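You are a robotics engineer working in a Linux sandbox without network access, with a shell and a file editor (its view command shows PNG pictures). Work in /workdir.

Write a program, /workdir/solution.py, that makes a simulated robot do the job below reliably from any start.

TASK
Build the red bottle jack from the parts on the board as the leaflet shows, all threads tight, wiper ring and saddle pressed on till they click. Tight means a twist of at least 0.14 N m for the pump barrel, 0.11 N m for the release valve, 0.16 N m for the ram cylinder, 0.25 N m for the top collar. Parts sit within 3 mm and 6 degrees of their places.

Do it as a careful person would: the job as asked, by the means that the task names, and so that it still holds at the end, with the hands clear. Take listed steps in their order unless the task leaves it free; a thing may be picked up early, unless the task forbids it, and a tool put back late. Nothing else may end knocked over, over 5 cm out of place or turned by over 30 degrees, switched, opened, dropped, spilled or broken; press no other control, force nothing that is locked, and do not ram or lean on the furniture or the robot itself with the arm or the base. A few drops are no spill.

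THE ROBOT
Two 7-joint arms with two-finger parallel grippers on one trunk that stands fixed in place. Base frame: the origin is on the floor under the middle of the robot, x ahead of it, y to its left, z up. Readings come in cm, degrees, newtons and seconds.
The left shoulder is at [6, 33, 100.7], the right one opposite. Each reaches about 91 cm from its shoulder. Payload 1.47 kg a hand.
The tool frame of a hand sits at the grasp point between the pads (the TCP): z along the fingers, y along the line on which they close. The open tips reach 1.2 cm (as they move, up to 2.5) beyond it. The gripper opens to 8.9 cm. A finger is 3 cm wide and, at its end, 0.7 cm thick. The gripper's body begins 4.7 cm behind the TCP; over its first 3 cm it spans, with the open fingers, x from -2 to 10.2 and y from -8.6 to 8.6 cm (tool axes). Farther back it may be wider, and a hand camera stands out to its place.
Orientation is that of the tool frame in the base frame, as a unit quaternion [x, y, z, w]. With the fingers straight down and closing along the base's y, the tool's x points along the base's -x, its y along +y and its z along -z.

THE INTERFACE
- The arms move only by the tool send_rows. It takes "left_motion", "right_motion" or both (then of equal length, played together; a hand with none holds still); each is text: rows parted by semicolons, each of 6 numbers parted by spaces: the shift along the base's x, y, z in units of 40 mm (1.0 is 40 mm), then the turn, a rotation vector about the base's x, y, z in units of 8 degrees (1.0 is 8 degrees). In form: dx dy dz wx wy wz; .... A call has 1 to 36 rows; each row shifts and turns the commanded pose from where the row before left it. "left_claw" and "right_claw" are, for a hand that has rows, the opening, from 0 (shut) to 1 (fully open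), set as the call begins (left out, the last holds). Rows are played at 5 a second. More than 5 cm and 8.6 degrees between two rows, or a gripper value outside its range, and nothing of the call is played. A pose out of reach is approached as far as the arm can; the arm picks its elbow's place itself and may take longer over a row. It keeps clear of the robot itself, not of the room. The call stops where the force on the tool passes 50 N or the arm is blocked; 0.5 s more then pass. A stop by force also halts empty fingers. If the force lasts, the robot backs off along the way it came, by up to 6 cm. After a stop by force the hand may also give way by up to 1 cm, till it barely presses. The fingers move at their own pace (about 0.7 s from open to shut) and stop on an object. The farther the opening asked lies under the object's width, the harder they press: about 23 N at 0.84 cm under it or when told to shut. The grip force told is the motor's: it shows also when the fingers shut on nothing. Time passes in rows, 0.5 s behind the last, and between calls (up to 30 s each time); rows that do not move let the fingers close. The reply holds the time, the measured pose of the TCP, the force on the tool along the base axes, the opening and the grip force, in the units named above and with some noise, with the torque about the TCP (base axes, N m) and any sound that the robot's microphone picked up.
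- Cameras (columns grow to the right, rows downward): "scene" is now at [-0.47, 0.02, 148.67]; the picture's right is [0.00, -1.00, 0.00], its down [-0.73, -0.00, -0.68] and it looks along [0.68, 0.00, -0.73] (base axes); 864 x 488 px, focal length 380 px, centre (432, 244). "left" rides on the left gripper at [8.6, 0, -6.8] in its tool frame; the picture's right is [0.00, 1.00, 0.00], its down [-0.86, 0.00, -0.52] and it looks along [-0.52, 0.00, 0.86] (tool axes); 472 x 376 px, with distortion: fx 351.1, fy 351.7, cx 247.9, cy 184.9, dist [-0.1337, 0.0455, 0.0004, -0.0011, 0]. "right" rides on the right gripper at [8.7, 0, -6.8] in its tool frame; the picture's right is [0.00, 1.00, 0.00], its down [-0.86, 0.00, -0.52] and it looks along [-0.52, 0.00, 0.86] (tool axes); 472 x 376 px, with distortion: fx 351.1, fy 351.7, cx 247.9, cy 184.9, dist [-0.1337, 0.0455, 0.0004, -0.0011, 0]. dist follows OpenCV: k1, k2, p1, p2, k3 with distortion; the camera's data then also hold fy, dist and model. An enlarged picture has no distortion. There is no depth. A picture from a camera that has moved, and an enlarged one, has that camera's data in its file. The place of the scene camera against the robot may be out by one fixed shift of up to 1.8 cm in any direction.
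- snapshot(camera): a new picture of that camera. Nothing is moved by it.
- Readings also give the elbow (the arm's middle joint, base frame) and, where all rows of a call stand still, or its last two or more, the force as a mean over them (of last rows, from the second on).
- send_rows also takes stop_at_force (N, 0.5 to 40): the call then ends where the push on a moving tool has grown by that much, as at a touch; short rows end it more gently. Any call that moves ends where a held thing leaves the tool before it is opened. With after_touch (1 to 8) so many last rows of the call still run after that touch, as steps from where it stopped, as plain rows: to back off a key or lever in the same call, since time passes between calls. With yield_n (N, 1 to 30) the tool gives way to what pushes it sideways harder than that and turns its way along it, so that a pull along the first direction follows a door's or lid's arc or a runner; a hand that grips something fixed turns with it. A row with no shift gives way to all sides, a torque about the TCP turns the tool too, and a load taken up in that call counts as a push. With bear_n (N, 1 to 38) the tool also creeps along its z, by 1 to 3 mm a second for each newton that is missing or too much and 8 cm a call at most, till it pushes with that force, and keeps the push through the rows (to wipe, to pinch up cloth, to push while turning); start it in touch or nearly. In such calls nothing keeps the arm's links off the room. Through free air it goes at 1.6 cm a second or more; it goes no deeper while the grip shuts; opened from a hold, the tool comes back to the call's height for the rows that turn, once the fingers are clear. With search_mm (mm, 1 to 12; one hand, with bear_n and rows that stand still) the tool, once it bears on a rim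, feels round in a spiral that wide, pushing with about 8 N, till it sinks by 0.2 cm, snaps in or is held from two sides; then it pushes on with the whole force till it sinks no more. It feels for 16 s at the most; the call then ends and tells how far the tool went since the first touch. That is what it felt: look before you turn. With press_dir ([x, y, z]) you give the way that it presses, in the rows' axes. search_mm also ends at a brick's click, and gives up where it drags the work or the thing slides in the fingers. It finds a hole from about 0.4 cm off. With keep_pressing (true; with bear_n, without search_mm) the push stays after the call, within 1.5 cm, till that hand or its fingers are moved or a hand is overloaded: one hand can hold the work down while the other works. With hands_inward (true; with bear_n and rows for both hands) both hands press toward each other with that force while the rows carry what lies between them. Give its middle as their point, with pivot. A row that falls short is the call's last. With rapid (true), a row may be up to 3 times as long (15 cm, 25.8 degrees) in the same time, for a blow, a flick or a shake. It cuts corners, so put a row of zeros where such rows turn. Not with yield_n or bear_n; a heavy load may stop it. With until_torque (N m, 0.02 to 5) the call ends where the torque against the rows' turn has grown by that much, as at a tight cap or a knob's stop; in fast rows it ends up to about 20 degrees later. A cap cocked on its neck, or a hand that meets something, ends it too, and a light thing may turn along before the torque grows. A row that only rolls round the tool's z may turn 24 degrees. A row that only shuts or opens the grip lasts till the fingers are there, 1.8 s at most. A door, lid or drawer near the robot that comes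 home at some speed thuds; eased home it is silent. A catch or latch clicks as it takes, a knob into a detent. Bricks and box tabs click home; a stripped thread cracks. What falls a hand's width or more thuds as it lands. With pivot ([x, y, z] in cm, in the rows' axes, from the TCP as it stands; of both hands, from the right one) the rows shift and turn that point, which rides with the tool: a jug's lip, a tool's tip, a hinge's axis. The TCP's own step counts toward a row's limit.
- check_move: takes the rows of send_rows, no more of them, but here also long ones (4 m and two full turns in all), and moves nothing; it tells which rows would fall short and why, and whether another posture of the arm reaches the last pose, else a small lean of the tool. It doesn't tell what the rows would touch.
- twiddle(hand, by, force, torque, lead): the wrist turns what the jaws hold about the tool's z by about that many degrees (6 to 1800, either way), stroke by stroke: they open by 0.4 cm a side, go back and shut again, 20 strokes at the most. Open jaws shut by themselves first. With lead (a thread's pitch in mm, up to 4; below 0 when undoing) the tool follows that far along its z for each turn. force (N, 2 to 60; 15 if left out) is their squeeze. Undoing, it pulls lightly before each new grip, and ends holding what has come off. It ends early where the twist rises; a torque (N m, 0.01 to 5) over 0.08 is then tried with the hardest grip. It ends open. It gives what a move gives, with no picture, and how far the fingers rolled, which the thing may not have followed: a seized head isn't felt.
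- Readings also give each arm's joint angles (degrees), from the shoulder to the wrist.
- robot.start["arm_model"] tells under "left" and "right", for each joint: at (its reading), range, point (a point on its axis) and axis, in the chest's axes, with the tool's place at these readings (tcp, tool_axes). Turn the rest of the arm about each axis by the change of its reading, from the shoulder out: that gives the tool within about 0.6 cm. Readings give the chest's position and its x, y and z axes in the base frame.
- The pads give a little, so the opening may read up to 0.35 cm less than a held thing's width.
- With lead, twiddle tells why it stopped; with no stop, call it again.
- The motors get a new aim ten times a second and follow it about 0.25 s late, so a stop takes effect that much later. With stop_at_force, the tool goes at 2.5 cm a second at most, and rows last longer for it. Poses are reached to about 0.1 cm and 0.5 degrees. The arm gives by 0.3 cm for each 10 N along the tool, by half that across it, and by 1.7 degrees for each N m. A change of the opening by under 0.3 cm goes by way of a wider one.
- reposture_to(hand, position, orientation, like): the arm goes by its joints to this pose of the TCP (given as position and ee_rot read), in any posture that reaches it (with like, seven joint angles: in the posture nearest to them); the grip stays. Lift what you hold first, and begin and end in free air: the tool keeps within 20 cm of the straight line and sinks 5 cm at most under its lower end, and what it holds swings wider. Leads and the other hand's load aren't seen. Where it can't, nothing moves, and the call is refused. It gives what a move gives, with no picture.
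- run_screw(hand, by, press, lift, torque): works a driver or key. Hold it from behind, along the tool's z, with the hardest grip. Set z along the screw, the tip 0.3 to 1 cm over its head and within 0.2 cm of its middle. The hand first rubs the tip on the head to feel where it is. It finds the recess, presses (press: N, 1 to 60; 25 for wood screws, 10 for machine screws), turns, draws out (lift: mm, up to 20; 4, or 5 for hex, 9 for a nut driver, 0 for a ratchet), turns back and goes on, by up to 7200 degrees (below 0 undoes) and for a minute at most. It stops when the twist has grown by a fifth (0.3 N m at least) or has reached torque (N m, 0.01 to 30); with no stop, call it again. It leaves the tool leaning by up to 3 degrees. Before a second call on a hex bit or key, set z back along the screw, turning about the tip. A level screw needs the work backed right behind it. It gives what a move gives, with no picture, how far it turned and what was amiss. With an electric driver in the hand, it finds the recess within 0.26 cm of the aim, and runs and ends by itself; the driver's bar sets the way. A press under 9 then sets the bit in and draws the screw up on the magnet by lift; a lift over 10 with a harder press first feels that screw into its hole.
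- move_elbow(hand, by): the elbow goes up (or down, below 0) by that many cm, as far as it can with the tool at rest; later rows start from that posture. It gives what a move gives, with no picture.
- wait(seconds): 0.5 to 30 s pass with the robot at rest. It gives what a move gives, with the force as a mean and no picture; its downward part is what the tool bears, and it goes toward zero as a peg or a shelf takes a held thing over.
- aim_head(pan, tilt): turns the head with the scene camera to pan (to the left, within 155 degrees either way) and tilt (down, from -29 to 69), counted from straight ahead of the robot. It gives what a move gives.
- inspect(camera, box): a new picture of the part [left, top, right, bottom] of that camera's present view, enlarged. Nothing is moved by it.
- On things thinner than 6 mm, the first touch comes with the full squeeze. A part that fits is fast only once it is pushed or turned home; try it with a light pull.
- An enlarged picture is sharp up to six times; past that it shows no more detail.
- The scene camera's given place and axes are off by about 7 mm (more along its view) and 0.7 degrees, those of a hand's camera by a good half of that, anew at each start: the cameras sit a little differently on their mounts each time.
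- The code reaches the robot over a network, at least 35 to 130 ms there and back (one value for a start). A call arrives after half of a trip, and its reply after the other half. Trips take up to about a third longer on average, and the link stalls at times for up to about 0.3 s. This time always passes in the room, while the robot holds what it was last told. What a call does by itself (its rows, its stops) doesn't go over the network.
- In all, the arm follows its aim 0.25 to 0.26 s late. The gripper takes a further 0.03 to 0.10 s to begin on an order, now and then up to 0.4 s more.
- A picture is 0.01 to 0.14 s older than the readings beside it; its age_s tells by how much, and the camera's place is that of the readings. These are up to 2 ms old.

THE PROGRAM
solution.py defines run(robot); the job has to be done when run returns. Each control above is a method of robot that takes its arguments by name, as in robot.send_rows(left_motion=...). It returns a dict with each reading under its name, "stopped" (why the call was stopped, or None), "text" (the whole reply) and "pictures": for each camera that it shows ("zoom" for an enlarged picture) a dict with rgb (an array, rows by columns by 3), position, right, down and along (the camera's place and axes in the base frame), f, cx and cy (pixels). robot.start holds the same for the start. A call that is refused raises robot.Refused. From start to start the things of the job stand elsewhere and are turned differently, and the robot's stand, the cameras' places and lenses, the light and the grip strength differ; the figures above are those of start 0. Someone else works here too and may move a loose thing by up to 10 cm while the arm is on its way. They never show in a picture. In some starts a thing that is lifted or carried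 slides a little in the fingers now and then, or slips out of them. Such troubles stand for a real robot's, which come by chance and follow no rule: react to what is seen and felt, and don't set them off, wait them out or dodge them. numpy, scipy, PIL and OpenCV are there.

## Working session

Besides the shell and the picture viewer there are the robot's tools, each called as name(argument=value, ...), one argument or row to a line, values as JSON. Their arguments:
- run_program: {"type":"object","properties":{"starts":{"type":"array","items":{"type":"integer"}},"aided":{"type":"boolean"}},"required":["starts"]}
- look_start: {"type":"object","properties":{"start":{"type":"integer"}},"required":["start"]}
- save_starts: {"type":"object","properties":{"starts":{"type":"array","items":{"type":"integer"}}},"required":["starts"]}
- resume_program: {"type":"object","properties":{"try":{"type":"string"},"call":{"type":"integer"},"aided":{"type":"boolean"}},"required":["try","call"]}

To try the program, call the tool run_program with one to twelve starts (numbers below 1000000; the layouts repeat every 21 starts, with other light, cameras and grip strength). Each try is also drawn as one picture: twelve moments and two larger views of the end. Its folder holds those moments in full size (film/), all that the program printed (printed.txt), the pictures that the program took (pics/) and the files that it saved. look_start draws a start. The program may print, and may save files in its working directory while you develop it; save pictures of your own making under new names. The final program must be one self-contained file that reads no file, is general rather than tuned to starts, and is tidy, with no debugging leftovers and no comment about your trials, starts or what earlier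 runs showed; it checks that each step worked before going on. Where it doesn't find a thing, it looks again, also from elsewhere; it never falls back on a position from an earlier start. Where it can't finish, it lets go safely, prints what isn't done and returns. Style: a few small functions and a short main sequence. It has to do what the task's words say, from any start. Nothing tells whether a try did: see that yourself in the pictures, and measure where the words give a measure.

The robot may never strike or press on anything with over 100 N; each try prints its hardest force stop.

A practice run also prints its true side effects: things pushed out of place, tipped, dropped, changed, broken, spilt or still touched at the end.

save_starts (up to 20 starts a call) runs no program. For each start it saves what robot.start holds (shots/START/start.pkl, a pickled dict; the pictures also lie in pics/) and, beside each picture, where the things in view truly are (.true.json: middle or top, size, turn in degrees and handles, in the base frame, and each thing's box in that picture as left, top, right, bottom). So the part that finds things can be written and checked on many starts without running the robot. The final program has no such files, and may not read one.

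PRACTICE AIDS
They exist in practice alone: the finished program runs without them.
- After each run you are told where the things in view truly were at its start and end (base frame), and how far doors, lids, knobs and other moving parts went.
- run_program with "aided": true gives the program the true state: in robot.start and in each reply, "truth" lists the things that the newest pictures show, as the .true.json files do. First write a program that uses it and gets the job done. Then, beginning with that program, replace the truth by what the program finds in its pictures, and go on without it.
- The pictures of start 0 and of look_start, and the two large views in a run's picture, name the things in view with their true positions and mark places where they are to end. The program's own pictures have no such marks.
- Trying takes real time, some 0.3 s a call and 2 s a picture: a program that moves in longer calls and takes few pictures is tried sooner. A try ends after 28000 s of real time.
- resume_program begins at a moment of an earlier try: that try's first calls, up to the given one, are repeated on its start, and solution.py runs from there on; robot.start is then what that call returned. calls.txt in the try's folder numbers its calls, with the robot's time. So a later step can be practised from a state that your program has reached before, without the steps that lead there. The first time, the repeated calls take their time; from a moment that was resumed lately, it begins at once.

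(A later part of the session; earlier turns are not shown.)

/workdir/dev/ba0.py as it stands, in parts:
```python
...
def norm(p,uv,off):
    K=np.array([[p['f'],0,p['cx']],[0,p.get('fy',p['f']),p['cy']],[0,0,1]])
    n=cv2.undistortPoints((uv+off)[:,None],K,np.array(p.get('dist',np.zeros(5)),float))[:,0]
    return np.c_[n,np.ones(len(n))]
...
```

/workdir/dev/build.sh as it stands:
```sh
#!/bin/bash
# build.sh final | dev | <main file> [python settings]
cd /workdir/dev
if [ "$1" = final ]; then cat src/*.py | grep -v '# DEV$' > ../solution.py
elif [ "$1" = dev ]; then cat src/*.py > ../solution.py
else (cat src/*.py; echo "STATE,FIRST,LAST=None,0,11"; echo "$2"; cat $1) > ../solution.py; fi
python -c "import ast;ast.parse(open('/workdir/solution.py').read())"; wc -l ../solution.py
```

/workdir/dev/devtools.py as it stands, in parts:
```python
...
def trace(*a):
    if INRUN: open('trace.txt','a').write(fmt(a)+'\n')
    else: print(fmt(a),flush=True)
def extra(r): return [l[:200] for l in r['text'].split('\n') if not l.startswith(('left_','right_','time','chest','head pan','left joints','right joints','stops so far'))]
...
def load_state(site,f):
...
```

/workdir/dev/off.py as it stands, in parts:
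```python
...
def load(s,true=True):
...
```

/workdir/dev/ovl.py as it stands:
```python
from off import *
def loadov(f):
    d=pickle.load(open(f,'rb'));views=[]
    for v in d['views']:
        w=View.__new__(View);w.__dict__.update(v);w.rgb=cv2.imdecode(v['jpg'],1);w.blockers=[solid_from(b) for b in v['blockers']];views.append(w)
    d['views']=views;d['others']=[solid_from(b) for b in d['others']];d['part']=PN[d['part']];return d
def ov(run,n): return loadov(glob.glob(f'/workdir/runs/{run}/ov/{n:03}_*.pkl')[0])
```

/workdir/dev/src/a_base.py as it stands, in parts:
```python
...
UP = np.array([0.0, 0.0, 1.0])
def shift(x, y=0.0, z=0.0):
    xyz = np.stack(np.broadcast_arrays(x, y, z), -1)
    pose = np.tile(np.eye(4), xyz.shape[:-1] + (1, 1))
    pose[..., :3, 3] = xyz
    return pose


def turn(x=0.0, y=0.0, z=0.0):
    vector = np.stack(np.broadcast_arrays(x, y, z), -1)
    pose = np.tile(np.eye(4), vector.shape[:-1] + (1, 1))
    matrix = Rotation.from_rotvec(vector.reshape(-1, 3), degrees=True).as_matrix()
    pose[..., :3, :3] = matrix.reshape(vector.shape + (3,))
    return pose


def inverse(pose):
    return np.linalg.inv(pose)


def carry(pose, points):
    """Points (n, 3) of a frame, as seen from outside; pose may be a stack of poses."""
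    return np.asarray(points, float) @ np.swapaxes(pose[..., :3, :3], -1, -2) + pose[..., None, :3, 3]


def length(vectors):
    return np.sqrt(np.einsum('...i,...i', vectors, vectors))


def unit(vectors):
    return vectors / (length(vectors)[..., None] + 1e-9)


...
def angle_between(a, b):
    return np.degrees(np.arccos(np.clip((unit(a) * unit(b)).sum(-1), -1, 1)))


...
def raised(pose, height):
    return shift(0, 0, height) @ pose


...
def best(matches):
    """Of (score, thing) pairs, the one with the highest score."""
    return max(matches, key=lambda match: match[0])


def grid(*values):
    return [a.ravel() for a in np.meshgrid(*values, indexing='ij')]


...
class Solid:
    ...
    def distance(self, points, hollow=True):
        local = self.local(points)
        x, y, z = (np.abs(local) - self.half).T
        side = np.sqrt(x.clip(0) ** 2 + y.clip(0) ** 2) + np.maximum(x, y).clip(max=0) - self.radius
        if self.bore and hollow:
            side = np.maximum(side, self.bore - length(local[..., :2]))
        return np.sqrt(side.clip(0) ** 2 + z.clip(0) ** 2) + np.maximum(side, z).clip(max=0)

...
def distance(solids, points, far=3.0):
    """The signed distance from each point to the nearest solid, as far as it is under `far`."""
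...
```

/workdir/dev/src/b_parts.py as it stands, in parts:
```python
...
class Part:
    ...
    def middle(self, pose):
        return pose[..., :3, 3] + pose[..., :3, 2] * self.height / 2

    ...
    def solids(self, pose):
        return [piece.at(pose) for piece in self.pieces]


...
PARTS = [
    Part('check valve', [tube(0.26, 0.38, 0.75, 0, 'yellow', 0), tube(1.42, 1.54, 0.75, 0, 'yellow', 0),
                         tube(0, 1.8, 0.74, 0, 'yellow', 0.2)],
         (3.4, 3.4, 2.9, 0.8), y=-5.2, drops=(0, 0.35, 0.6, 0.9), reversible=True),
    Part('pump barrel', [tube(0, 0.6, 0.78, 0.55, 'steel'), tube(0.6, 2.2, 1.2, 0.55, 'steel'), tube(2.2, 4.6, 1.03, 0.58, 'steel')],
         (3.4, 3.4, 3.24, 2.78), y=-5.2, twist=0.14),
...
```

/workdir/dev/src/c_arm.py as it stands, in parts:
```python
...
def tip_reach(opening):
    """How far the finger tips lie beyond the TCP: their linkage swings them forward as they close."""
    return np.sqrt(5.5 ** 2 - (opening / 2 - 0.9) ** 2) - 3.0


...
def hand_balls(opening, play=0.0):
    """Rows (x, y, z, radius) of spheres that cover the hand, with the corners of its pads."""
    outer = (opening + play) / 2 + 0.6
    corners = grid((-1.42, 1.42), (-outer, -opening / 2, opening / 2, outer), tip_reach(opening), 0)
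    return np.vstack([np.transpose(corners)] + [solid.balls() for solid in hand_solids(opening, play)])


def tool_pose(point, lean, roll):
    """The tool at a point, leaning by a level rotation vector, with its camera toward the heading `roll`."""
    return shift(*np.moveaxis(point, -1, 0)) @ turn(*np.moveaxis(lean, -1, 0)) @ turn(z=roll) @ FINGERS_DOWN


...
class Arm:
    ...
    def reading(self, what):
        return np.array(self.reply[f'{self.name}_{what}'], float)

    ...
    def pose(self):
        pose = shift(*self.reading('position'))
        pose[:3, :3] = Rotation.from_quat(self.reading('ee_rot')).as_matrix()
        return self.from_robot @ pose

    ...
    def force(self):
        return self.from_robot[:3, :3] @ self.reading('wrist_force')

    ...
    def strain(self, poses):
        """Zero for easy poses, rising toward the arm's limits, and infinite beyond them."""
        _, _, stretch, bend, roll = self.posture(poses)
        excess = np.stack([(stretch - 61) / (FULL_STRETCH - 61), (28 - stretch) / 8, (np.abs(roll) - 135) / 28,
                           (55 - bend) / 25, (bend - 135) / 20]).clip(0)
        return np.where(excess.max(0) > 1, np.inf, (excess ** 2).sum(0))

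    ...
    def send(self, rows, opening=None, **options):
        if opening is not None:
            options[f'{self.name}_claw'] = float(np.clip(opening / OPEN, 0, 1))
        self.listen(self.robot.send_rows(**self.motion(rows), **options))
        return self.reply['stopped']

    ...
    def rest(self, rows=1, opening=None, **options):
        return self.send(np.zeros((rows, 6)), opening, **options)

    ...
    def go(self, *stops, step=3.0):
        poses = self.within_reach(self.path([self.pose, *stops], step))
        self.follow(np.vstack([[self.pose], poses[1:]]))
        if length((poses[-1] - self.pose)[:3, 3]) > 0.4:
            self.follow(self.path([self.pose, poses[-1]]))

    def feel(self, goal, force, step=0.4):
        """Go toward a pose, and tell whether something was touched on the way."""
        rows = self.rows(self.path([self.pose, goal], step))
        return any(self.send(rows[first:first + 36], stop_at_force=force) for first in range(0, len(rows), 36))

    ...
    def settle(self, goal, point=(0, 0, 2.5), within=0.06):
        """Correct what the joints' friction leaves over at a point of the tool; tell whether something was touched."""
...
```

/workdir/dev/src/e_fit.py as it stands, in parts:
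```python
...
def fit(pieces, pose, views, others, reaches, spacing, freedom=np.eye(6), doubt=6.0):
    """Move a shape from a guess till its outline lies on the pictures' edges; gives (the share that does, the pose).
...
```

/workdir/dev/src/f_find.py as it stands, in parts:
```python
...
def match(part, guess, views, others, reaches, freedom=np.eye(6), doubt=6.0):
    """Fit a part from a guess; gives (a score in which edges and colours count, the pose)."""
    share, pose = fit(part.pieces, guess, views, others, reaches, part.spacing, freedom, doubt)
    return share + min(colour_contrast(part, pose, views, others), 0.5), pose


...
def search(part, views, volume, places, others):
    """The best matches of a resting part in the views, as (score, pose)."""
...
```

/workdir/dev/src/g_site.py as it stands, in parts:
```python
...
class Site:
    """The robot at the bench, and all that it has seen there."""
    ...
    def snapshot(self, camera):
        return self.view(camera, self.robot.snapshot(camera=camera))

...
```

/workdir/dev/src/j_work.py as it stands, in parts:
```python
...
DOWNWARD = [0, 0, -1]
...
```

```bash
cd /workdir; grep -E "stop_at_force': 10" runs/022_start43/log.txt | tail -15 | sed -E 's/.*\} \[\[[^]]*\], (\[[^]]*\]), (\[[^]]*\]).*/\1 \2/' ; cat > solution.py <<'E'
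import numpy as np
def run(robot):
    def show(tag,r):
        print(tag,r['right_position'],r['right_wrist_force'],r['right_torque'],[l for l in r['text'].split('\n') if 'heard' in l or 'stopped' in l])
    def truth():
        r=robot.snapshot(camera='scene')
        print({t['name']:(t['centre'],t['tilt'],t['yaw']) for t in r['truth'] if t['name'] in('ram','saddle','wiper ring','top collar')})
    truth()
    show('up',robot.send_rows(right_motion=';'.join(['0 0 0.1 0 0 0']*6)))
    show('wait',robot.wait(seconds=1));truth()
    show('down',robot.send_rows(right_motion=';'.join(['0 0 -0.05 0 0 0']*12),stop_at_force=8))
    for f in (8,12,16,20):
        show(f'press {f}',robot.send_rows(right_motion=';'.join(['0 0 0 0 0 0']*8),bear_n=f,press_dir=[0,0,-1]))
    truth()
    show('up',robot.send_rows(right_motion=';'.join(['0 0 0.1 0 0 0']*6)))
    show('wait',robot.wait(seconds=1));truth()
E
```

```text
[1.5, -0.1, -6.3] [-0.04, -0.08, 0.02]
[3.1, 0.0, -7.9] [-0.1, -0.08, -0.01]
[-1.4, -1.1, -4.2] [-0.07, 0.09, -0.02]
[-1.1, 1.3, -4.0] [0.03, 0.04, -0.03]
[3.0, 1.2, -6.8] [-0.05, -0.13, 0.01]
[-0.9, -3.8, -4.4] [-0.14, 0.07, -0.02]
[-0.2, -0.4, -4.0] [-0.02, 0.03, 0.01]
[-0.1, -0.1, -3.9] [-0.06, 0.01, -0.01]
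[-1.5, -1.3, -6.4] [-0.03, 0.02, 0.04]
[-0.1, 1.1, -5.0] [0.1, 0.07, 0.04]
[1.0, -0.6, -5.0] [-0.1, -0.04, 0.0]
[-0.7, -1.7, -6.0] [-0.21, 0.02, 0.02]
[1.3, -1.0, -4.7] [-0.04, -0.07, 0.0]
[-1.5, -0.3, -5.0] [-0.02, 0.07, -0.01]
[-0.6, 0.4, -4.7] [-0.03, 0.04, -0.02]
```

resume_program(
  try="022_start43",
  call=1163,
  aided=true,
)

```text
start 43: the program ran to its end; ended at 1693 s after 13 calls; force stops 0; side effects: bj saddle is still touched; picture: runs/023_start43/film.png
truly, at the start (base frame, cm): check valve middle [47.2, 12.8, 86.9], turned -2.0 degrees; pump plunger middle [63.0, -26.9, 90.1], turned 7.0 degrees; tank seal middle [54.0, 19.5, 88.9], turned -90.0 degrees; oil tank middle [61.6, 24.0, 92.2], turned 165.0 degrees; ram middle [63.0, -13.8, 94.5], turned -90.0 degrees; pump barrel middle [62.4, -31.6, 88.3], turned 41.0 degrees; release valve middle [53.5, 11.2, 89.4], turned -90.0 degrees; ram cylinder middle [76.2, 26.0, 91.6], turned 39.0 degrees; top collar middle [71.5, -11.8, 87.2], turned 5.0 degrees; wiper ring middle [52.7, 3.5, 89.0], turned -90.0 degrees; saddle middle [46.5, -9.4, 87.1], turned -145.0 degrees; vice jaw middle [45.7, -43.5, 93.0], slid to 0.0 (shut 0.0, open 8.0); vice screw bar middle [38.3, -43.5, 90.6], turned to 0.0 degrees (shut 0.0, open 200.0); jack board middle [58.5, -1.0, 87.7], turned -90.0 degrees; jack base middle [62.0, -1.0, 89.1], turned -90.0 degrees
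truly, at the end (base frame, cm): check valve middle [62.1, -6.2, 89.1], turned 107.0 degrees; pump plunger middle [62.0, -6.2, 93.9], turned -14.0 degrees; tank seal middle [62.0, -1.0, 89.7], turned 74.0 degrees; oil tank middle [62.0, -1.0, 94.8], turned 179.0 degrees; ram middle [62.0, -1.0, 97.3], turned -54.0 degrees; pump barrel middle [62.0, -6.2, 92.5], turned 75.0 degrees; release valve middle [62.0, 4.2, 90.3], turned -88.0 degrees; ram cylinder middle [62.0, -1.0, 95.0], turned 64.0 degrees; top collar middle [62.0, -1.0, 100.8], turned 12.0 degrees; wiper ring middle [62.0, -1.0, 102.5], turned -171.0 degrees; saddle middle [62.0, -1.0, 104.4], turned -120.0 degrees; jack base middle [62.0, -1.0, 89.1], turned -90.0 degrees; jack board middle [58.5, -1.0, 87.7], turned -90.0 degrees; sanding block middle [77.5, 7.5, 87.5], turned -32.0 degrees; steel base plate middle [81.0, -4.5, 86.5], turned -90.0 degrees; nut middle [88.0, 5.5, 86.5], turned -70.0 degrees
truly, parts that move: vice jaw slides from 0 (shut) to 80 (open) mm: 0 at the start, 0 to 0 on the way, 0 at the end; vice screw bar turns from 0 (shut) to 200 (open) degrees: 0 at the start, 0 to 0 on the way, 0 at the end; rag drawer slides from 0 (shut) to 320 (open) mm: 0 at the start, 0 to 0 on the way, 0 at the end; tool drawer slides from 0 (shut) to 320 (open) mm: 0 at the start, 0 to 0 on the way, 0 at the end
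{'ram': ([62.0, -1.0, 96.5], 0, -54.0), 'top collar': ([62.0, -1.0, 100.8], 0, 12.0), 'wiper ring': ([62.0, -1.0, 102.5], 0, -171.0), 'saddle': ([62.1, -1.0, 103.6], 1, -120.0)}
up [61.58, -1.19, 108.76] [1.2, -1.0, -4.7] [-0.04, -0.08, 0.01] []
wait [61.58, -1.17, 108.67] [0.2, -1.3, -4.8] [-0.01, -0.02, 0.02] []
{'ram': ([62.0, -1.0, 98.7], 0, -54.0), 'top collar': ([62.0, -1.0, 100.8], 0, 12.0), 'wiper ring': ([62.0, -1.0, 102.6], 0, -171.0), 'saddle': ([62.0, -1.0, 105.8], 0, -120.0)}
down [61.65, -1.17, 106.45] [-0.6, -1.7, -4.0] [-0.08, 0.03, -0.05] []
press 8 [61.64, -1.17, 106.45] [-1.9, -2.5, 4.2] [-0.14, -0.02, -0.02] []
press 12 [61.63, -1.18, 106.44] [-0.8, -3.0, 8.5] [-0.05, 0.04, -0.02] []
press 16 [61.66, -1.19, 106.43] [-0.9, -1.9, 10.2] [0.02, -0.11, -0.02] []
press 20 [61.65, -1.19, 106.42] [-0.1, -1.7, 14.6] [0.03, -0.14, 0.02] ['heard: pop']
{'ram': ([62.1, -1.0, 96.5], 0, -54.0), 'top collar': ([62.0, -1.0, 100.8], 0, 12.0), 'wiper ring': ([62.0, -1.0, 102.5], 0, -171.0), 'saddle': ([62.1, -1.0, 103.6], 0, -120.0)}
up [61.64, -1.16, 107.25] [0.3, -0.8, -4.3] [-0.03, -0.02, -0.02] []
wait [61.65, -1.16, 107.28] [0.2, 1.1, -5.0] [0.01, -0.01, -0.02] []
{'ram': ([62.0, -1.0, 97.3], 0, -54.0), 'top collar': ([62.0, -1.0, 100.8], 0, 12.0), 'wiper ring': ([62.0, -1.0, 102.5], 0, -171.0), 'saddle': ([62.0, -1.0, 104.4], 0, -120.0)}
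```

```bash
cd /workdir; cat > solution.py <<'E'
import numpy as np
def run(robot):
    def show(tag,r):
        print(tag,r['right_position'],r['right_wrist_force'],r['right_gripper_width'],[l[:40] for l in r['text'].split('\n') if 'heard' in l or 'stopped' in l])
    def truth():
        r=robot.snapshot(camera='scene')
        print({t['name']:(t['centre'][2],t['yaw']) for t in r['truth'] if t['name'] in('ram','saddle','wiper ring','top collar')})
    def rows(r,n,**k): return robot.send_rows(right_motion=';'.join([r]*n),**k)
    Z='0 0 0 0 0 0'
    for f in (8,12,14,16,18,20,20,25,8,20):
        show(f'press {f}',rows(Z,8,bear_n=f,press_dir=[0,0,-1]))
    show('open',rows(Z,2,right_claw=.5))
    show('down',rows('0 0 -0.05 0 0 0',7,stop_at_force=4))
    show('shut',rows(Z,2,right_claw=0));truth()
    show('up',rows('0 0 0.025 0 0 0',6,stop_at_force=9));show('wait',robot.wait(seconds=1));truth()
    show('up',rows('0 0 0.025 0 0 0',6,stop_at_force=9));show('wait',robot.wait(seconds=1));truth()
    show('up',rows('0 0 0.025 0 0 0',6,stop_at_force=9));show('wait',robot.wait(seconds=1));truth()
    for f in (8,8,12):
        show(f'press {f}',rows(Z,8,bear_n=f,press_dir=[0,0,-1]))
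    truth()
E
```

```text
(no output)
```

resume_program(
  try="022_start43",
  call=1163,
  aided=true,
)

```text
start 43: the program ran to its end; ended at 1719 s after 27 calls; force stops 0; side effects: bj nut is still touched; picture: runs/024_start43/film.png
truly, at the start (base frame, cm): check valve middle [47.2, 12.8, 86.9], turned -2.0 degrees; pump plunger middle [63.0, -26.9, 90.1], turned 7.0 degrees; tank seal middle [54.0, 19.5, 88.9], turned -90.0 degrees; oil tank middle [61.6, 24.0, 92.2], turned 165.0 degrees; ram middle [63.0, -13.8, 94.5], turned -90.0 degrees; pump barrel middle [62.4, -31.6, 88.3], turned 41.0 degrees; release valve middle [53.5, 11.2, 89.4], turned -90.0 degrees; ram cylinder middle [76.2, 26.0, 91.6], turned 39.0 degrees; top collar middle [71.5, -11.8, 87.2], turned 5.0 degrees; wiper ring middle [52.7, 3.5, 89.0], turned -90.0 degrees; saddle middle [46.5, -9.4, 87.1], turned -145.0 degrees; vice jaw middle [45.7, -43.5, 93.0], slid to 0.0 (shut 0.0, open 8.0); vice screw bar middle [38.3, -43.5, 90.6], turned to 0.0 degrees (shut 0.0, open 200.0); jack board middle [58.5, -1.0, 87.7], turned -90.0 degrees; jack base middle [62.0, -1.0, 89.1], turned -90.0 degrees
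truly, at the end (base frame, cm): pump plunger middle [62.1, -6.1, 93.9], turned -14.0 degrees; tank seal middle [62.1, -0.9, 89.7], turned 74.0 degrees; oil tank middle [62.1, -1.0, 94.8], turned 179.0 degrees; ram middle [62.1, -0.9, 96.5], turned -53.0 degrees; pump barrel middle [62.1, -6.2, 92.5], turned 75.0 degrees; release valve middle [62.1, 4.2, 90.3], turned -88.0 degrees; top collar middle [62.1, -1.0, 100.8], turned 13.0 degrees; wiper ring middle [62.1, -1.0, 102.5], turned -170.0 degrees; saddle middle [62.1, -0.9, 103.6], turned -120.0 degrees; jack base middle [62.1, -1.0, 89.1], turned -90.0 degrees; jack board middle [58.5, -1.0, 87.7], turned -90.0 degrees; sanding block middle [77.5, 7.5, 87.5], turned -32.0 degrees; steel base plate middle [81.0, -4.5, 86.5], turned -90.0 degrees; nut middle [88.0, 5.5, 86.5], turned -70.0 degrees; nut middle [87.0, 9.0, 86.5], turned -90.0 degrees; paint brush middle [87.0, -14.5, 86.8], turned 11.0 degrees
truly, parts that move: vice jaw slides from 0 (shut) to 80 (open) mm: 0 at the start, 0 to 0 on the way, 0 at the end; vice screw bar turns from 0 (shut) to 200 (open) degrees: 0 at the start, 0 to 0 on the way, 0 at the end
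press 8 [61.65, -1.2, 106.45] [-0.9, -1.1, 6.9] 2.94 ['heard: snap']
press 12 [61.66, -1.19, 106.44] [-2.8, -1.8, 12.0] 2.94 ['heard: pop']
press 14 [61.66, -1.19, 106.44] [-2.7, -1.5, 13.1] 2.94 []
press 16 [61.66, -1.19, 106.43] [-3.7, -3.3, 15.2] 2.94 []
press 18 [61.66, -1.18, 106.42] [0.0, -1.3, 15.3] 2.94 []
press 20 [61.64, -1.17, 106.38] [-2.2, -2.9, 18.9] 2.94 []
press 20 [61.66, -1.16, 106.35] [-0.6, -1.4, 18.1] 2.94 []
press 25 [61.75, -1.14, 105.42] [-0.6, -1.9, 22.0] 2.94 ['heard: snap']
press 8 [61.77, -1.14, 105.42] [1.6, 0.0, 6.5] 2.94 []
press 20 [61.76, -1.14, 105.41] [-2.3, -2.3, 20.5] 2.94 []
open [61.76, -1.14, 105.41] [-0.1, 0.1, 0.3] 4.43 []
down [61.52, -1.25, 103.42] [-0.3, 0.4, 0.8] 4.43 ['stopped in row 4 (right hand): the force']
shut [61.55, -1.26, 103.45] [0.3, 0.6, -0.4] 4.4 []
{'ram': (96.5, -54.0), 'top collar': (100.8, 12.0), 'wiper ring': (102.5, -171.0), 'saddle': (103.6, -120.0)}
up [61.57, -1.24, 103.47] [-3.4, -3.2, -6.2] 4.4 []
wait [61.58, -1.21, 103.47] [-1.7, -2.3, -8.7] 4.4 []
{'ram': (96.5, -54.0), 'top collar': (100.8, 12.0), 'wiper ring': (102.6, -171.0), 'saddle': (103.6, -120.0)}
up [61.61, -1.19, 103.74] [-3.5, -1.9, -4.1] 4.37 ['stopped in row 6 (right hand): the force']
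wait [61.62, -1.19, 103.74] [-5.9, -4.3, -3.9] 4.37 []
{'ram': (96.5, -53.0), 'top collar': (100.8, 13.0), 'wiper ring': (102.6, -171.0), 'saddle': (103.6, -120.0)}
up [61.62, -1.18, 103.75] [-3.4, -2.6, -4.9] 4.37 ['stopped in row 6 (right hand): the force']
wait [61.62, -1.18, 103.75] [-0.8, -0.7, -1.0] 4.37 []
{'ram': (96.5, -53.0), 'top collar': (100.8, 13.0), 'wiper ring': (102.6, -171.0), 'saddle': (103.6, -120.0)}
press 8 [61.61, -1.18, 103.72] [-2.3, -1.8, 8.8] 4.37 []
press 8 [61.62, -1.18, 103.71] [-5.0, -3.1, 8.5] 4.37 []
press 12 [61.68, -1.15, 103.59] [-0.7, -2.2, 10.9] 4.37 []
{'ram': (96.5, -53.0), 'top collar': (100.8, 13.0), 'wiper ring': (102.5, -170.0), 'saddle': (103.6, -120.0)}
```

```bash
cd /workdir/dev; cat > exp1.py <<'E'
def run(robot):
    robot=Spy(robot)
    st=pickle.load(open('/workdir/shots/1/start.pkl','rb'))
    robot.start=dict(st,**{k:v for k,v in robot.start.items() if k!='pictures'})
    robot.start['pictures']={c:robot.snapshot(camera=c)['pictures'][c] for c in('scene','left','right')}
    site=Site(robot);DEV['site']=site;load_state(site,'/workdir/runs/022_start43/state10.pkl')
    L,R=site.arms;saddle=PARTS[10];del site.poses[saddle]
    def show(tag,a=R): print(tag,a.pose[:3,3],a.force,a.reading('torque'),a.opening,[l[:30] for l in extra(a.reply)])
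    for f in PRESSES:
        R.rest(8,bear_n=f,press_dir=DOWNWARD);show(f'press {f}')
        if UNTIL in R.sounds: break
    z=R.pose.copy();R.go(raised(z,9),step=.5);R.settle(raised(z,9));R.rest(3);show('lifted')
    L.rest(opening=4)
    lean,bear,roll=grid((70,80,90),np.arange(-100,20,10),(0,180))
    poses=tool_pose(np.tile([0,0,19.],(len(lean),1)),carry(turn(z=bear),[[0,-1,0]])[:,0]*lean[:,None],bear+roll)@shift(0,0,-1.2)
    b=hand_balls(4.0);room=(distance(site.solids()+R.solids(),carry(poses,b[:,:3]),9)-b[:,3]).min(1)-L.strain(poses)
    g=poses[room.argmax()];print(room.max(),lean[room.argmax()],bear[room.argmax()],roll[room.argmax()])
    L.go(g@shift(0,0,-8));print(L.feel(g,5));L.settle(g);L.rest(2,opening=0);show('left shut',L)
    for i in range(14):
        R.send(np.array([[0,0,.025,0,0,0],[0]*6,[0]*6,[0]*6]));print(R.pose[2,3].round(2),R.force[2].round(1),extra(R.reply),end=' | ')
    robot.snapshot(camera='scene');print();print([(n,DEV['truth'][n]['centre']) for n in('ram','saddle')])
E
./build.sh exp1.py "PRESSES,UNTIL=(),''"
```

```text
1782 ../solution.py
```

resume_program(
  try="022_start43",
  call=1163,
  aided=true,
)

```text
start 43: the program crashed; ended at 1679 s after 5 calls; force stops 0; side effects: bj saddle is still touched; picture: runs/025_start43/film.png
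truly, at the start (base frame, cm): check valve middle [47.2, 12.8, 86.9], turned -2.0 degrees; pump plunger middle [63.0, -26.9, 90.1], turned 7.0 degrees; tank seal middle [54.0, 19.5, 88.9], turned -90.0 degrees; oil tank middle [61.6, 24.0, 92.2], turned 165.0 degrees; ram middle [63.0, -13.8, 94.5], turned -90.0 degrees; pump barrel middle [62.4, -31.6, 88.3], turned 41.0 degrees; release valve middle [53.5, 11.2, 89.4], turned -90.0 degrees; ram cylinder middle [76.2, 26.0, 91.6], turned 39.0 degrees; top collar middle [71.5, -11.8, 87.2], turned 5.0 degrees; wiper ring middle [52.7, 3.5, 89.0], turned -90.0 degrees; saddle middle [46.5, -9.4, 87.1], turned -145.0 degrees; vice jaw middle [45.7, -43.5, 93.0], slid to 0.0 (shut 0.0, open 8.0); vice screw bar middle [38.3, -43.5, 90.6], turned to 0.0 degrees (shut 0.0, open 200.0); jack board middle [58.5, -1.0, 87.7], turned -90.0 degrees; jack base middle [62.0, -1.0, 89.1], turned -90.0 degrees
truly, at the end (base frame, cm): pump plunger middle [62.0, -6.2, 93.9], turned -14.0 degrees; tank seal middle [62.0, -1.0, 89.7], turned 74.0 degrees; oil tank middle [62.0, -1.1, 94.8], turned 179.0 degrees; ram middle [62.0, -1.0, 96.5], turned -56.0 degrees; pump barrel middle [62.0, -6.2, 92.5], turned 75.0 degrees; release valve middle [62.0, 4.2, 90.3], turned -88.0 degrees; top collar middle [62.0, -1.0, 100.8], turned 12.0 degrees; wiper ring middle [62.0, -1.0, 102.7], turned -173.0 degrees; saddle middle [61.2, -1.4, 112.5], turned -120.0 degrees; jack base middle [62.0, -1.0, 89.1], turned -90.0 degrees; jack board middle [58.5, -1.0, 87.7], turned -90.0 degrees; sanding block middle [77.5, 7.5, 87.5], turned -32.0 degrees; steel base plate middle [81.0, -4.5, 86.5], turned -90.0 degrees; jack leaflet middle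 [60.1, 53.1, 99.3], turned -89.0 degrees; nut middle [88.0, 5.5, 86.5], turned -70.0 degrees; nut middle [87.0, 9.0, 86.5], turned -90.0 degrees
truly, parts that move: vice jaw slides from 0 (shut) to 80 (open) mm: 0 at the start, 0 to 0 on the way, 0 at the end; vice screw bar turns from 0 (shut) to 200 (open) degrees: 0 at the start, 0 to 0 on the way, 0 at the end
Traceback (most recent call last):
  File "solution.py", line 1773, in run
    z=R.pose.copy();R.go(raised(z,9),step=.5);R.settle(raised(z,9));R.rest(3);show('lifted')
                                              ~~~~~~~~^^^^^^^^^^^^^
  File "solution.py", line 524, in settle
    if self.send(gain * self.rows(self.path([self.pose, goal], 0.3)), stop_at_force=6):
                        ~~~~~~~~~^^^^^^^^^^^^^^^^^^^^^^^^^^^^^^^^^^^
  File "solution.py", line 444, in rows
    raise Trouble(f'the {self.name} arm would have to stretch too far')
<run_path>.Trouble: the right arm would have to stretch too far
```

```bash
cd /workdir/runs; cut -c1-260 025_start43/log.txt; python - <<'E'
import pickle
print(pickle.load(open('/workdir/shots/1/start.pkl','rb'))['text'][:1500])
E
```

```text
1 t0 snapshot {'camera': 'scene'}  
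2 t0 snapshot {'camera': 'left'}  
3 t0 snapshot {'camera': 'right'}  
4 t1676.4 send_rows {'right_motion': '10r'} [[61.53, -1.18, 111.09], [2.4, -1.3, -4.9], [-0.13, -0.11, 0.0], 2.94, [22.6, 29.1, 12.7, 57.1, -7.7, 84.5, 7.3]] []
5 t1678.8 send_rows {'right_motion': '9r'} [[60.73, -1.64, 115.35], [0.6, 0.1, -0.9], [-0.02, 0.0, 0.02], 2.94, [23.9, 32.0, 12.5, 44.9, -8.0, 93.8, 6.8]] ['heard: pop, pop']
time: 0.0
left_position: [36.33, 14.57, 112.3]
left_ee_rot: [0.0, 1.0, 0.0, 0.0]
left_wrist_force: [-0.3, 0.4, -0.3]
left_torque: [0.0, 0.03, 0.0]
left_gripper_width: 8.89
left_finger_force: 0.0
left_joint angles: [68.1, -26.5, -27.1, 113.3, -11.7, 90.6, -136.6]
left_elbow: [4.9, 41.84, 129.01]
right_position: [36.66, -13.8, 117.13]
right_ee_rot: [0.0, 1.0, 0.0, 0.0]
right_wrist_force: [-0.3, -0.4, 1.1]
right_torque: [0.03, -0.03, -0.02]
right_gripper_width: 8.88
right_finger_force: 0.0
right_joint angles: [60.3, -20.7, -21.0, 102.0, -7.3, 97.3, -140.3]
right_elbow: [4.6, -38.61, 129.7]
chest position: [0.01, 0.01, 100.68]
chest axes: [[1.0, -0.0002, 0.0], [0.0002, 1.0, 0.0], [0.0, 0.0, 1.0]]
head pan, tilt: [-1.7, 44.9]
```

```bash
cd /workdir/dev; cat > exp0.py <<'E'
def resumed(robot,state):
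    robot=Spy(robot)
    st=pickle.load(open('/workdir/shots/1/start.pkl','rb'))
    robot.start=dict(st,**{k:v for k,v in robot.start.items() if k!='pictures'})
    robot.start['pictures']={c:robot.snapshot(camera=c)['pictures'][c] for c in('scene','left','right')}
    site=Site(robot);DEV['site']=site;load_state(site,state);return site
E
cat exp0.py - > exp1.py <<'E'
def run(robot):
    site=resumed(robot,'/workdir/runs/022_start43/state10.pkl');robot=site.robot
    L,R=site.arms
    def heard():
        s,R.sounds=R.sounds,[];return ''.join(x[0].upper() for x in s)
    def ring(): robot.snapshot(camera='scene');t=DEV['truth']['wiper ring'];return t['centre'][2],t['yaw'],t['tilt']
    R.rest(8,bear_n=8,press_dir=DOWNWARD);print('press',heard())
    top=R.pose.copy();R.feel(raised(top,-1),1.5,.05);print(heard())
    R.rest(2,opening=4.2);g=raised(top,-1.45);R.feel(g,5,.2);R.settle(g);R.rest(2,opening=0);print('shut',R.pose[:3,3],R.opening,heard(),ring())
    for k in range(10):
        out=[]
        for i in range(16):
            R.send(np.array([[0,0,.025,0,0,0],[0]*6,[0]*6,[0]*6]));out.append(f'{(R.pose-g)[2,3]*10:.0f}:{R.force[2]:.0f}{heard()}')
            if (R.pose-g)[2,3]>.5: break
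        out.append('||')
        for i in range(22):
            R.send(np.array([[0,0,-.025,0,0,0],[0]*6,[0]*6,[0]*6]));out.append(f'{(R.pose-g)[2,3]*10:.0f}:{R.force[2]:.0f}{heard()}')
            if R.force[2]>9: break
        print(' '.join(out),ring())
        R.rest(2,opening=4.2);R.settle(g);R.rest(2,opening=0);print(heard(),end=' ')
E
./build.sh exp1.py ""
```

```text
1787 ../solution.py
```

resume_program(
  try="022_start43",
  call=1163,
  aided=true,
)

```text
start 43: the program ran to its end; ended at 2047 s after 284 calls; force stops 0; side effects: bj wiper is still touched; picture: runs/026_start43/film.png
truly, at the start (base frame, cm): check valve middle [47.2, 12.8, 86.9], turned -2.0 degrees; pump plunger middle [63.0, -26.9, 90.1], turned 7.0 degrees; tank seal middle [54.0, 19.5, 88.9], turned -90.0 degrees; oil tank middle [61.6, 24.0, 92.2], turned 165.0 degrees; ram middle [63.0, -13.8, 94.5], turned -90.0 degrees; pump barrel middle [62.4, -31.6, 88.3], turned 41.0 degrees; release valve middle [53.5, 11.2, 89.4], turned -90.0 degrees; ram cylinder middle [76.2, 26.0, 91.6], turned 39.0 degrees; top collar middle [71.5, -11.8, 87.2], turned 5.0 degrees; wiper ring middle [52.7, 3.5, 89.0], turned -90.0 degrees; saddle middle [46.5, -9.4, 87.1], turned -145.0 degrees; vice jaw middle [45.7, -43.5, 93.0], slid to 0.0 (shut 0.0, open 8.0); vice screw bar middle [38.3, -43.5, 90.6], turned to 0.0 degrees (shut 0.0, open 200.0); jack board middle [58.5, -1.0, 87.7], turned -90.0 degrees; jack base middle [62.0, -1.0, 89.1], turned -90.0 degrees
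truly, at the end (base frame, cm): pump plunger middle [62.0, -6.2, 93.9], turned -14.0 degrees; tank seal middle [62.0, -1.0, 89.7], turned 74.0 degrees; oil tank middle [62.1, -1.1, 94.8], turned 179.0 degrees; ram middle [62.1, -1.0, 96.5], turned -53.0 degrees; pump barrel middle [62.0, -6.2, 92.5], turned 75.0 degrees; release valve middle [62.1, 4.2, 90.3], turned -88.0 degrees; top collar middle [62.1, -1.0, 100.8], turned 12.0 degrees; wiper ring middle [62.1, -1.0, 102.6], turned -170.0 degrees; saddle middle [62.1, -1.0, 103.6], turned -120.0 degrees; jack base middle [62.0, -1.0, 89.1], turned -90.0 degrees; jack board middle [58.5, -1.0, 87.7], turned -90.0 degrees; sanding block middle [77.5, 7.5, 87.5], turned -32.0 degrees; steel base plate middle [81.0, -4.5, 86.5], turned -90.0 degrees; nut middle [88.0, 5.5, 86.5], turned -70.0 degrees; nut middle [87.0, 9.0, 86.5], turned -90.0 degrees; paint brush middle [87.0, -14.5, 86.8], turned 11.0 degrees
truly, parts that move: vice jaw slides from 0 (shut) to 80 (open) mm: 0 at the start, 0 to 0 on the way, 0 at the end; vice screw bar turns from 0 (shut) to 200 (open) degrees: 0 at the start, 0 to 0 on the way, 0 at the end
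press 

shut [-0.34 -0.15 17.63] 3.13  (102.6, -171.0, 0)
1:1P 2:-0 3:1 4:-1 5:0 5:-0 6:-1 || 5:0 5:-0 3:-0 3:1 2:-0 2:0 1:2 0:3S 0:6 0:4 0:6 -0:8 -0:8 -0:8 -0:9 (102.5, -171.0, 0)
 -0:-1 -0:-2 2:-0P 3:0 5:0 6:0 || 5:0 4:1 3:0 2:0 1:2 1:2 -0:3S -0:4 -0:5 -0:9 -0:8 -1:8 -1:8 -1:11 (102.5, -171.0, 0)
 0:-2 2:0P 3:0 5:0 || 3:-0 3:-0 1:1 0:4S 0:3 0:5 0:6 -0:7 -0:8 -0:8 -0:8 -0:12 (102.5, -170.0, 0)
 -0:6 -0:5 -0:6 -1:6 -1:5 -1:2 -1:2 -1:3 -1:0 -1:-2 2:-0P 3:-0 4:-0 5:0 || 4:-1 3:1 3:2 2:2S 2:2 2:6 2:8 2:8 2:8 2:11 (102.5, -169.0, 0)
 -0:-2 2:-0P 3:-1 4:-0 5:0 || 4:-0 3:-0 2:-0 2:0 1:2 0:2 -0:3S -0:6 -0:6 -0:6 -0:8 -0:9 (102.5, -169.0, 0)
 -0:6 -0:7 -0:2 -0:2 -0:3 -0:1 -0:1 -0:-2 3:-1P 3:0 4:-0 6:-1 || 4:-1 3:0 2:0 1:0 1:1 -0:3S -0:3 -0:4 -1:6 -1:6 -1:8 -1:8 -1:8 -1:10 (102.5, -170.0, 0)
 -0:-1 2:-1P 2:-0 3:-0 4:-0 5:0 || 4:-1 3:0 3:-1 2:0 1:0 0:2 0:1 -1:1S -1:3 -1:4 -1:6 -1:7 -1:7 -1:10 (102.5, -170.0, 0)
 0:-3 2:0P 3:0 3:0 5:0 6:0 || 5:-0 4:1 4:0 3:-0 2:-0 1:1 1:2 0:4S 0:3 0:5 0:8 0:9 0:10 (102.5, -170.0, 0)
 -0:0 2:1P 3:1 3:-1 5:0 || 4:0 2:-0 2:-0 1:1 1:3 -0:4S -0:5 -0:6 -0:7 -0:6 -0:9 (102.5, -170.0, 0)
 -0:5 -0:5 -0:3 -0:6 -0:2 -0:3 1:1P 2:-1 2:0 3:-1 4:1 4:0 6:-2 || 6:-1 4:1 3:-1 2:-0 2:0 1:-1 1:2 -1:2S -1:2 -1:6 -1:6 -1:6 -1:8 -1:8 -1:10 (102.5, -170.0, 0)
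```

```bash
cd /workdir/runs/022_start32; sed -n '/STATE 2/,$p' trace.txt | cut -c1-150 | head -24; python - <<'E'
import re,numpy as np
for l in open('log.txt'):
    m=re.search(r"^(\d+) t(\S+) (\w+) (\{.*?\}) \[(\[.*?\]), (\[.*?\])",l)
    if m and 455<int(m[1])<620:
        f=np.array(eval(m[6]))
        if np.linalg.norm(f)>4 or 'repost' in l or 'stopped' in l or 'heard' in l: print(m[1],m[3],m[4][:70],m[5],m[6],l[l.rfind('[\''):][:90].strip() if "['" in l else '')
E
```

```text
STATE 2 call 516 t 690.7 cpu 153s rss 469MB
 #38 still slr 1.0 tilt 0.0 ERR [ 0.03 -0.02 0.03] 0
pump plunger right pitch -10.0 w 1.66 2.28 True t 690.7 call 519
 #39 take slr 0.96 [ 0.03 -0.01 -0. ] tilt 0.0 ERR [ 0.04 -0.04 0.04] 0
 shut 1.64 [1. 0.5 0.9] 27.9
 CHAOS topple pump plunger [ 0.18 -12.83 2.76]
TROUBLE chaos call 537
 #40 held slr 0.32 [ 0.11 0.76 -0.55] -13.92 tilt 21.96 ERR [ 0.1 -0.14 -0.02] 20
PARK TROUBLE 550
REPOSTURE [ 7.6 45.7 29. 45.1 -19. 118. 127.9] [-29.8 -39.4 -0.9 120.2 29.5 97.2 95.9]
 #41 still slr -0.08 tilt 180.0 ERR [-4.37 -2.03 8.2 ] 85
 #42 examine slr -0.09 tilt 180.0 ERR [-4.4 -2.07 8.17] 85
 #43 around slrrrr 0.26 tilt 180.0
 #44 tipped slrrrr 0.23 tilt 0.0
 #45 examine slr 1.34 tilt 180.0 ERR [-0.01 0.02 -0.04] 0
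 #46 examine slr 1.19 tilt 0.0 ERR [ 0.03 -0.07 0.03] 0
 #47 examine slr 0.6 tilt 0.0 ERR [ 0.04 -0.01 -0.11] 0
 #48 around slrrrr 0.77 tilt 0.0
 #49 examine slr 0.36 tilt 180.0 ERR [-4. -1.23 -0.15] 0
 #50 around slrrrr 0.54 tilt 180.0
 #51 tipped slrrrr 0.51 tilt 180.0
 #52 examine slr 0.09 tilt 0.0 ERR [-0.56 7.53 0.91] 0
REPOSTURE [-152.3 52.3 150.8 122.4 0.6 86.6 127.9] [-29.8 -39.4 -0.9 120.2 29.5 97.2 95.9]
 #53 around slrrrr 0.23 tilt 0.0
462 send_rows {'right_motion': '19r', 'bear_n': 6, 'press_dir': [0, 0, -1], 'until_t [58.51, -5.97, 94.88] [-1.5, -1.8, 8.1] 
472 send_rows {'right_motion': '19r', 'bear_n': 6, 'press_dir': [0, 0, -1], 'until_t [58.43, -5.96, 94.81] [-0.8, -3.0, 4.6] 
480 send_rows {'right_motion': '19r', 'bear_n': 6, 'press_dir': [0, 0, -1], 'until_t [56.63, -4.83, 94.77] [0.9, 0.7, -0.2] ['stopped in row 8 (right hand): the torque grew by the amount asked; the commanded pose i
496 send_rows {'right_motion': '2r'} [56.84, -4.76, 94.79] [-4.3, -0.5, 0.0] 
497 send_rows {'right_motion': '2r'} [56.85, -4.76, 94.79] [-4.1, 0.6, 0.2] 
533 send_rows {'right_motion': '6r'} [59.67, -13.24, 95.8] [8.5, 4.0, 1.7] 
534 send_rows {'right_motion': '1r'} [59.32, -13.46, 95.54] [9.6, 4.0, 4.2] 
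543 send_rows {'right_motion': '6r', 'stop_at_force': 10} [59.32, -13.42, 95.63] [3.9, 2.1, 1.2] 
545 send_rows {'right_motion': '25r', 'stop_at_force': 3} [59.34, -13.43, 95.54] [1.1, 0.8, 0.1] 
546 send_rows {'right_motion': '1r', 'right_claw': 0.29213483146067415} [59.33, -13.34, 95.55] [4.4, 1.5, 0.9] 
547 send_rows {'right_motion': '3r'} [58.61, -14.21, 98.41] [4.3, 2.5, -0.9] 
548 send_rows {'right_motion': '9r', 'stop_at_force': 7} [57.7, -14.87, 100.79] [3.8, -0.1, 1.2] 
550 send_rows {'right_motion': '4r', 'stop_at_force': 7} [57.46, -15.05, 101.02] [3.7, -1.0, 3.1] 
551 send_rows {'right_motion': '36r', 'stop_at_force': 7} [57.34, -15.07, 101.22] [3.6, 0.3, 2.3] 
552 reposture_to {'hand': 'right', 'position': [34.388401089781105, -35.98443868804089, [34.36, -35.99, 118.79] [0.4, -0.1, -0.4] 
```

```bash
cd /workdir/dev; cat heldtest.py; cat > t.py <<'E'
import re,glob,collections,numpy as np
H=collections.defaultdict(list);Lw=collections.defaultdict(list)
for f in sorted(glob.glob('/workdir/runs/02[0-2]_*/trace.txt')):
    for l in open(f):
        m=re.match(r'([a-z ]+) (left|right) pitch',l)
        if m: p=m[1]
        m=re.match(r' #(\d+) held \w+ (\S+)',l)
        if m: H[p].append((float(m[2]),f.split('/')[3],int(m[1]),l[l.find('tilt'):].strip()))
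        m=re.match(r' lowered \[(.*?)\]',l)
        if m: Lw[p].append(float(m[1].split()[2]))
for p in H:
    print(p,np.percentile([h[0] for h in H[p]],[10,50]).round(2),'low',np.percentile(Lw[p],[0,50,90,100]).round(2))
    for h in sorted(H[p])[:3]:
        if h[0]<.45: print('    ',h)
E
python t.py
```

```text
from ovl import *
import time
def meas(part,tool,held,views,others,mode):
    freedom = np.array([np.r_[tool[:3, 0], 0, 0, 0], np.r_[tool[:3, 2], 0, 0, 0], np.r_[0, 0, 0, tool[:3, 1]]])
    if mode==0:
        G=tool @ shift(*grid((0, -0.7, 0.7), 0, (0, -0.7, 0.7))) @ held
        share, pose = best(fit(part.pieces, g, views, others, (0.4, 0.3, 0.2, 0.1, 0.1), part.spacing, freedom[:2]) for g in G)
        s2, p2 = fit(part.pieces, pose, views, others, (0.5, 0.4, 0.3, 0.2, 0.1, 0.1), part.spacing, freedom)
        return best([(share, pose), (s2 - 0.06, p2)])
    across,down=grid((0,-0.7,0.7),np.arange(-0.8,2.5,0.4))
    G=shift(*(np.outer(across,unit(np.cross(UP,tool[:3,1])))-np.outer(down,UP)).T)@tool@held
    if mode==1:
        share, pose = best(fit(part.pieces, g, views, others, (0.4, 0.2, 0.1), part.spacing, freedom[:2]) for g in G)
        s2, p2 = fit(part.pieces, pose, views, others, (0.5, 0.4, 0.3, 0.2, 0.1, 0.1), part.spacing, freedom)
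        return best([(share, pose), (s2 - 0.06, p2)])
    if mode==2:
        return best((s-0.06*(n-2),p) for n in (2,3) for s,p in (match(part, g, views, others, (0.4, 0.3,0.2, 0.1,0.1), freedom[:n]) for g in G))
    if mode==3:
        return best((s-0.06*(n-2),p) for n in (2,3) for s,p in (fit(part.pieces, g, views, others, (0.4, 0.3,0.2, 0.1,0.1), part.spacing,freedom[:n]) for g in G))
if __name__=='__main__':
  k=int(sys.argv[1])
  for f in sorted(glob.glob('/workdir/runs/0*/ov/*held.pkl'))[k::2]:
    try: d=loadov(f)
    except Exception as e: continue
    if not d.get('truth') or 'arms' not in d: continue
    tool,_,held=[a for a in d['arms'] if a[2] is not None][0];part=d['part'];out=[]
    for mode in range(4):
        t=time.time();s,p=meas(part,tool,held,d['views'],d['others'],mode);out.append((s,length(part.middle(p)-d['truth'][0]),time.time()-t))
    print(f[14:-9],part.name.replace(' ','_'),'%.2f'%length(part.middle(tool@held)-d['truth'][0]),*['| %.2f %.2f %.1f'%o for o in out],flush=True)
check valve [0.58 0.67] low [2.44 2.89 3.03 3.79]
pump barrel [0.6  0.64] low [3.14 3.27 3.37 3.43]
pump plunger [0.51 0.6 ] low [3.91 5.42 5.55 5.6 ]
     (0.32, '022_start32', 40, 'tilt 21.96 ERR [ 0.1 -0.14 -0.02] 20')
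release valve [0.55 0.65] low [1.18 1.29 1.4  1.52]
     (0.17, '020_start34', 33, 'tilt 0.17 ERR [ -0.41 -25.38 1.14] 0')
ram cylinder [0.63 0.7 ] low [2.43 2.51 2.61 2.68]
tank seal [0.66 0.7 ] low [2.28 2.6  2.74 2.75]
oil tank [0.72 0.77] low [2.62 2.69 2.74 2.75]
ram [0.49 0.65] low [ 2.87  2.92  3.32 11.82]
     (0.29, '022_start25', 43, 'tilt 19.94 ERR [-0.07 0.02 -0.26] 13')
     (0.35, '022_start25', 79, 'tilt 0.16 ERR [ 0.31 -1.57 -0.15] 15')
top collar [0.59 0.64] low [12.63 12.82 12.97 13.  ]
     (0.37, '021_start38', 60, 'tilt 90.19 ERR [-0.83 0.98 0.28] 111')
wiper ring [0.63 0.66] low [14.65 14.75 14.82 14.85]
saddle [0.46 0.62] low [14.91 15.11 15.26 15.53]
     (0.38, '020_start37', 81, 'tilt 0.34 ERR [-0.12 0.03 -0.96] 163')
```

```bash
cd /workdir/dev; cat > t.py <<'E'
from ovl import *
def meas(part,tool,held,views,others,w):
    before=tool@held
    freedom = np.array([np.r_[tool[:3, 0], 0, 0, 0], np.r_[tool[:3, 2], 0, 0, 0], np.r_[0, 0, 0, tool[:3, 1]]])
    aside, down = grid((-0.7, 0, 0.7), np.arange(-0.8, 2.5, 0.4))
    slid = shift(*np.outer(unit(np.cross(UP, tool[:3, 1])),aside) - np.outer(UP,down)) @ before
    pads = tool @ shift(0, 0, tip_reach(w) - 0.6)
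    sw = pads @ turn(y=np.arange(-45, 46, 5)) @ inverse(pads) @ before
    def go(G,counts):
        o=[(0.28,before)]
        for guess,count in itertools.product(G,counts):
            share, pose = fit(part.pieces, guess, views, others, (0.4, 0.3, 0.2, 0.1, 0.1), part.spacing, freedom[:count])
            has_moved = length(carry(pose - before, part.skin)).max() > 0.2
            o.append((share - 0.02 * has_moved - 0.06 * (count - 2), pose if has_moved else before))
        return best(o)
    return go(slid,(2,3)),go(sw,[3])
k=int(sys.argv[1]);n=0
for f in sorted(glob.glob('/workdir/runs/02[0-2]*/ov/*held.pkl'))[k::2]:
    d=loadov(f)
    if not d.get('truth'): continue
    tool,w,held=[a for a in d['arms'] if a[2] is not None][0];part=d['part'];n+=1
    a,b=meas(part,tool,held,d['views'],d['others'],w)
    e=[length(part.middle(p)-d['truth'][0]) for _,p in(a,b)]
    if b[0]>a[0]+1e-3 or a[0]<.45 or e[0]>.25: print(f[14:-9],part.name,d['truth'][1],*['| %.2f err %.2f tilt %.0f'%(s,x,angle_between(p[:3,2],UP)) for (s,p),x in zip((a,b),e)],flush=True)
print(n)
E
export OMP_NUM_THREADS=1; python t.py 0 > /tmp/a & python t.py 1; wait; cat /tmp/a
```

```text
020_start34/ov/058 oil tank 110 | 0.63 err 0.11 tilt 109 | 0.63 err 0.11 tilt 109
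020_start37/ov/086 saddle 180 | 0.42 err 3.98 tilt 0 | 0.34 err 1.52 tilt 15
020_start37/ov/093 saddle 179 | 0.41 err 3.92 tilt 0 | 0.31 err 1.60 tilt 18
020_start37/ov/099 saddle 178 | 0.40 err 3.40 tilt 0 | 0.32 err 1.23 tilt 40
020_start37/ov/107 saddle 88 | 0.53 err 0.27 tilt 90 | 0.51 err 0.59 tilt 79
021_start27/ov/048 ram 1 | 0.63 err 0.26 tilt 0 | 0.57 err 0.25 tilt 0
021_start38/ov/060 top collar 111 | 0.37 err 1.31 tilt 90 | 0.35 err 1.33 tilt 70
022_start25/ov/043 ram 13 | 0.29 err 0.27 tilt 20 | 0.28 err 2.19 tilt 20
022_start43/ov/043 ram 1 | 0.60 err 0.28 tilt 0 | 0.52 err 0.12 tilt 1
117
020_start24/ov/033 ram cylinder 104 | 0.56 err 0.05 tilt 103 | 0.58 err 0.03 tilt 104
020_start34/ov/033 release valve 0 | 0.28 err 25.25 tilt 0 | 0.28 err 25.25 tilt 0
020_start37/ov/081 saddle 163 | 0.40 err 3.26 tilt 0 | 0.32 err 1.06 tilt 3
020_start37/ov/090 saddle 180 | 0.41 err 3.35 tilt 0 | 0.32 err 1.10 tilt 40
020_start37/ov/096 saddle 179 | 0.41 err 3.97 tilt 1 | 0.34 err 1.07 tilt 42
020_start37/ov/102 saddle 178 | 0.40 err 4.08 tilt 0 | 0.33 err 1.89 tilt 35
021_start38/ov/044 tank seal 8 | 0.59 err 0.27 tilt 0 | 0.55 err 0.13 tilt 4
022_start25/ov/079 ram 15 | 0.34 err 1.61 tilt 0 | 0.52 err 0.06 tilt 15
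022_start32/ov/040 pump plunger 20 | 0.31 err 0.19 tilt 22 | 0.31 err 0.09 tilt 21
117
```

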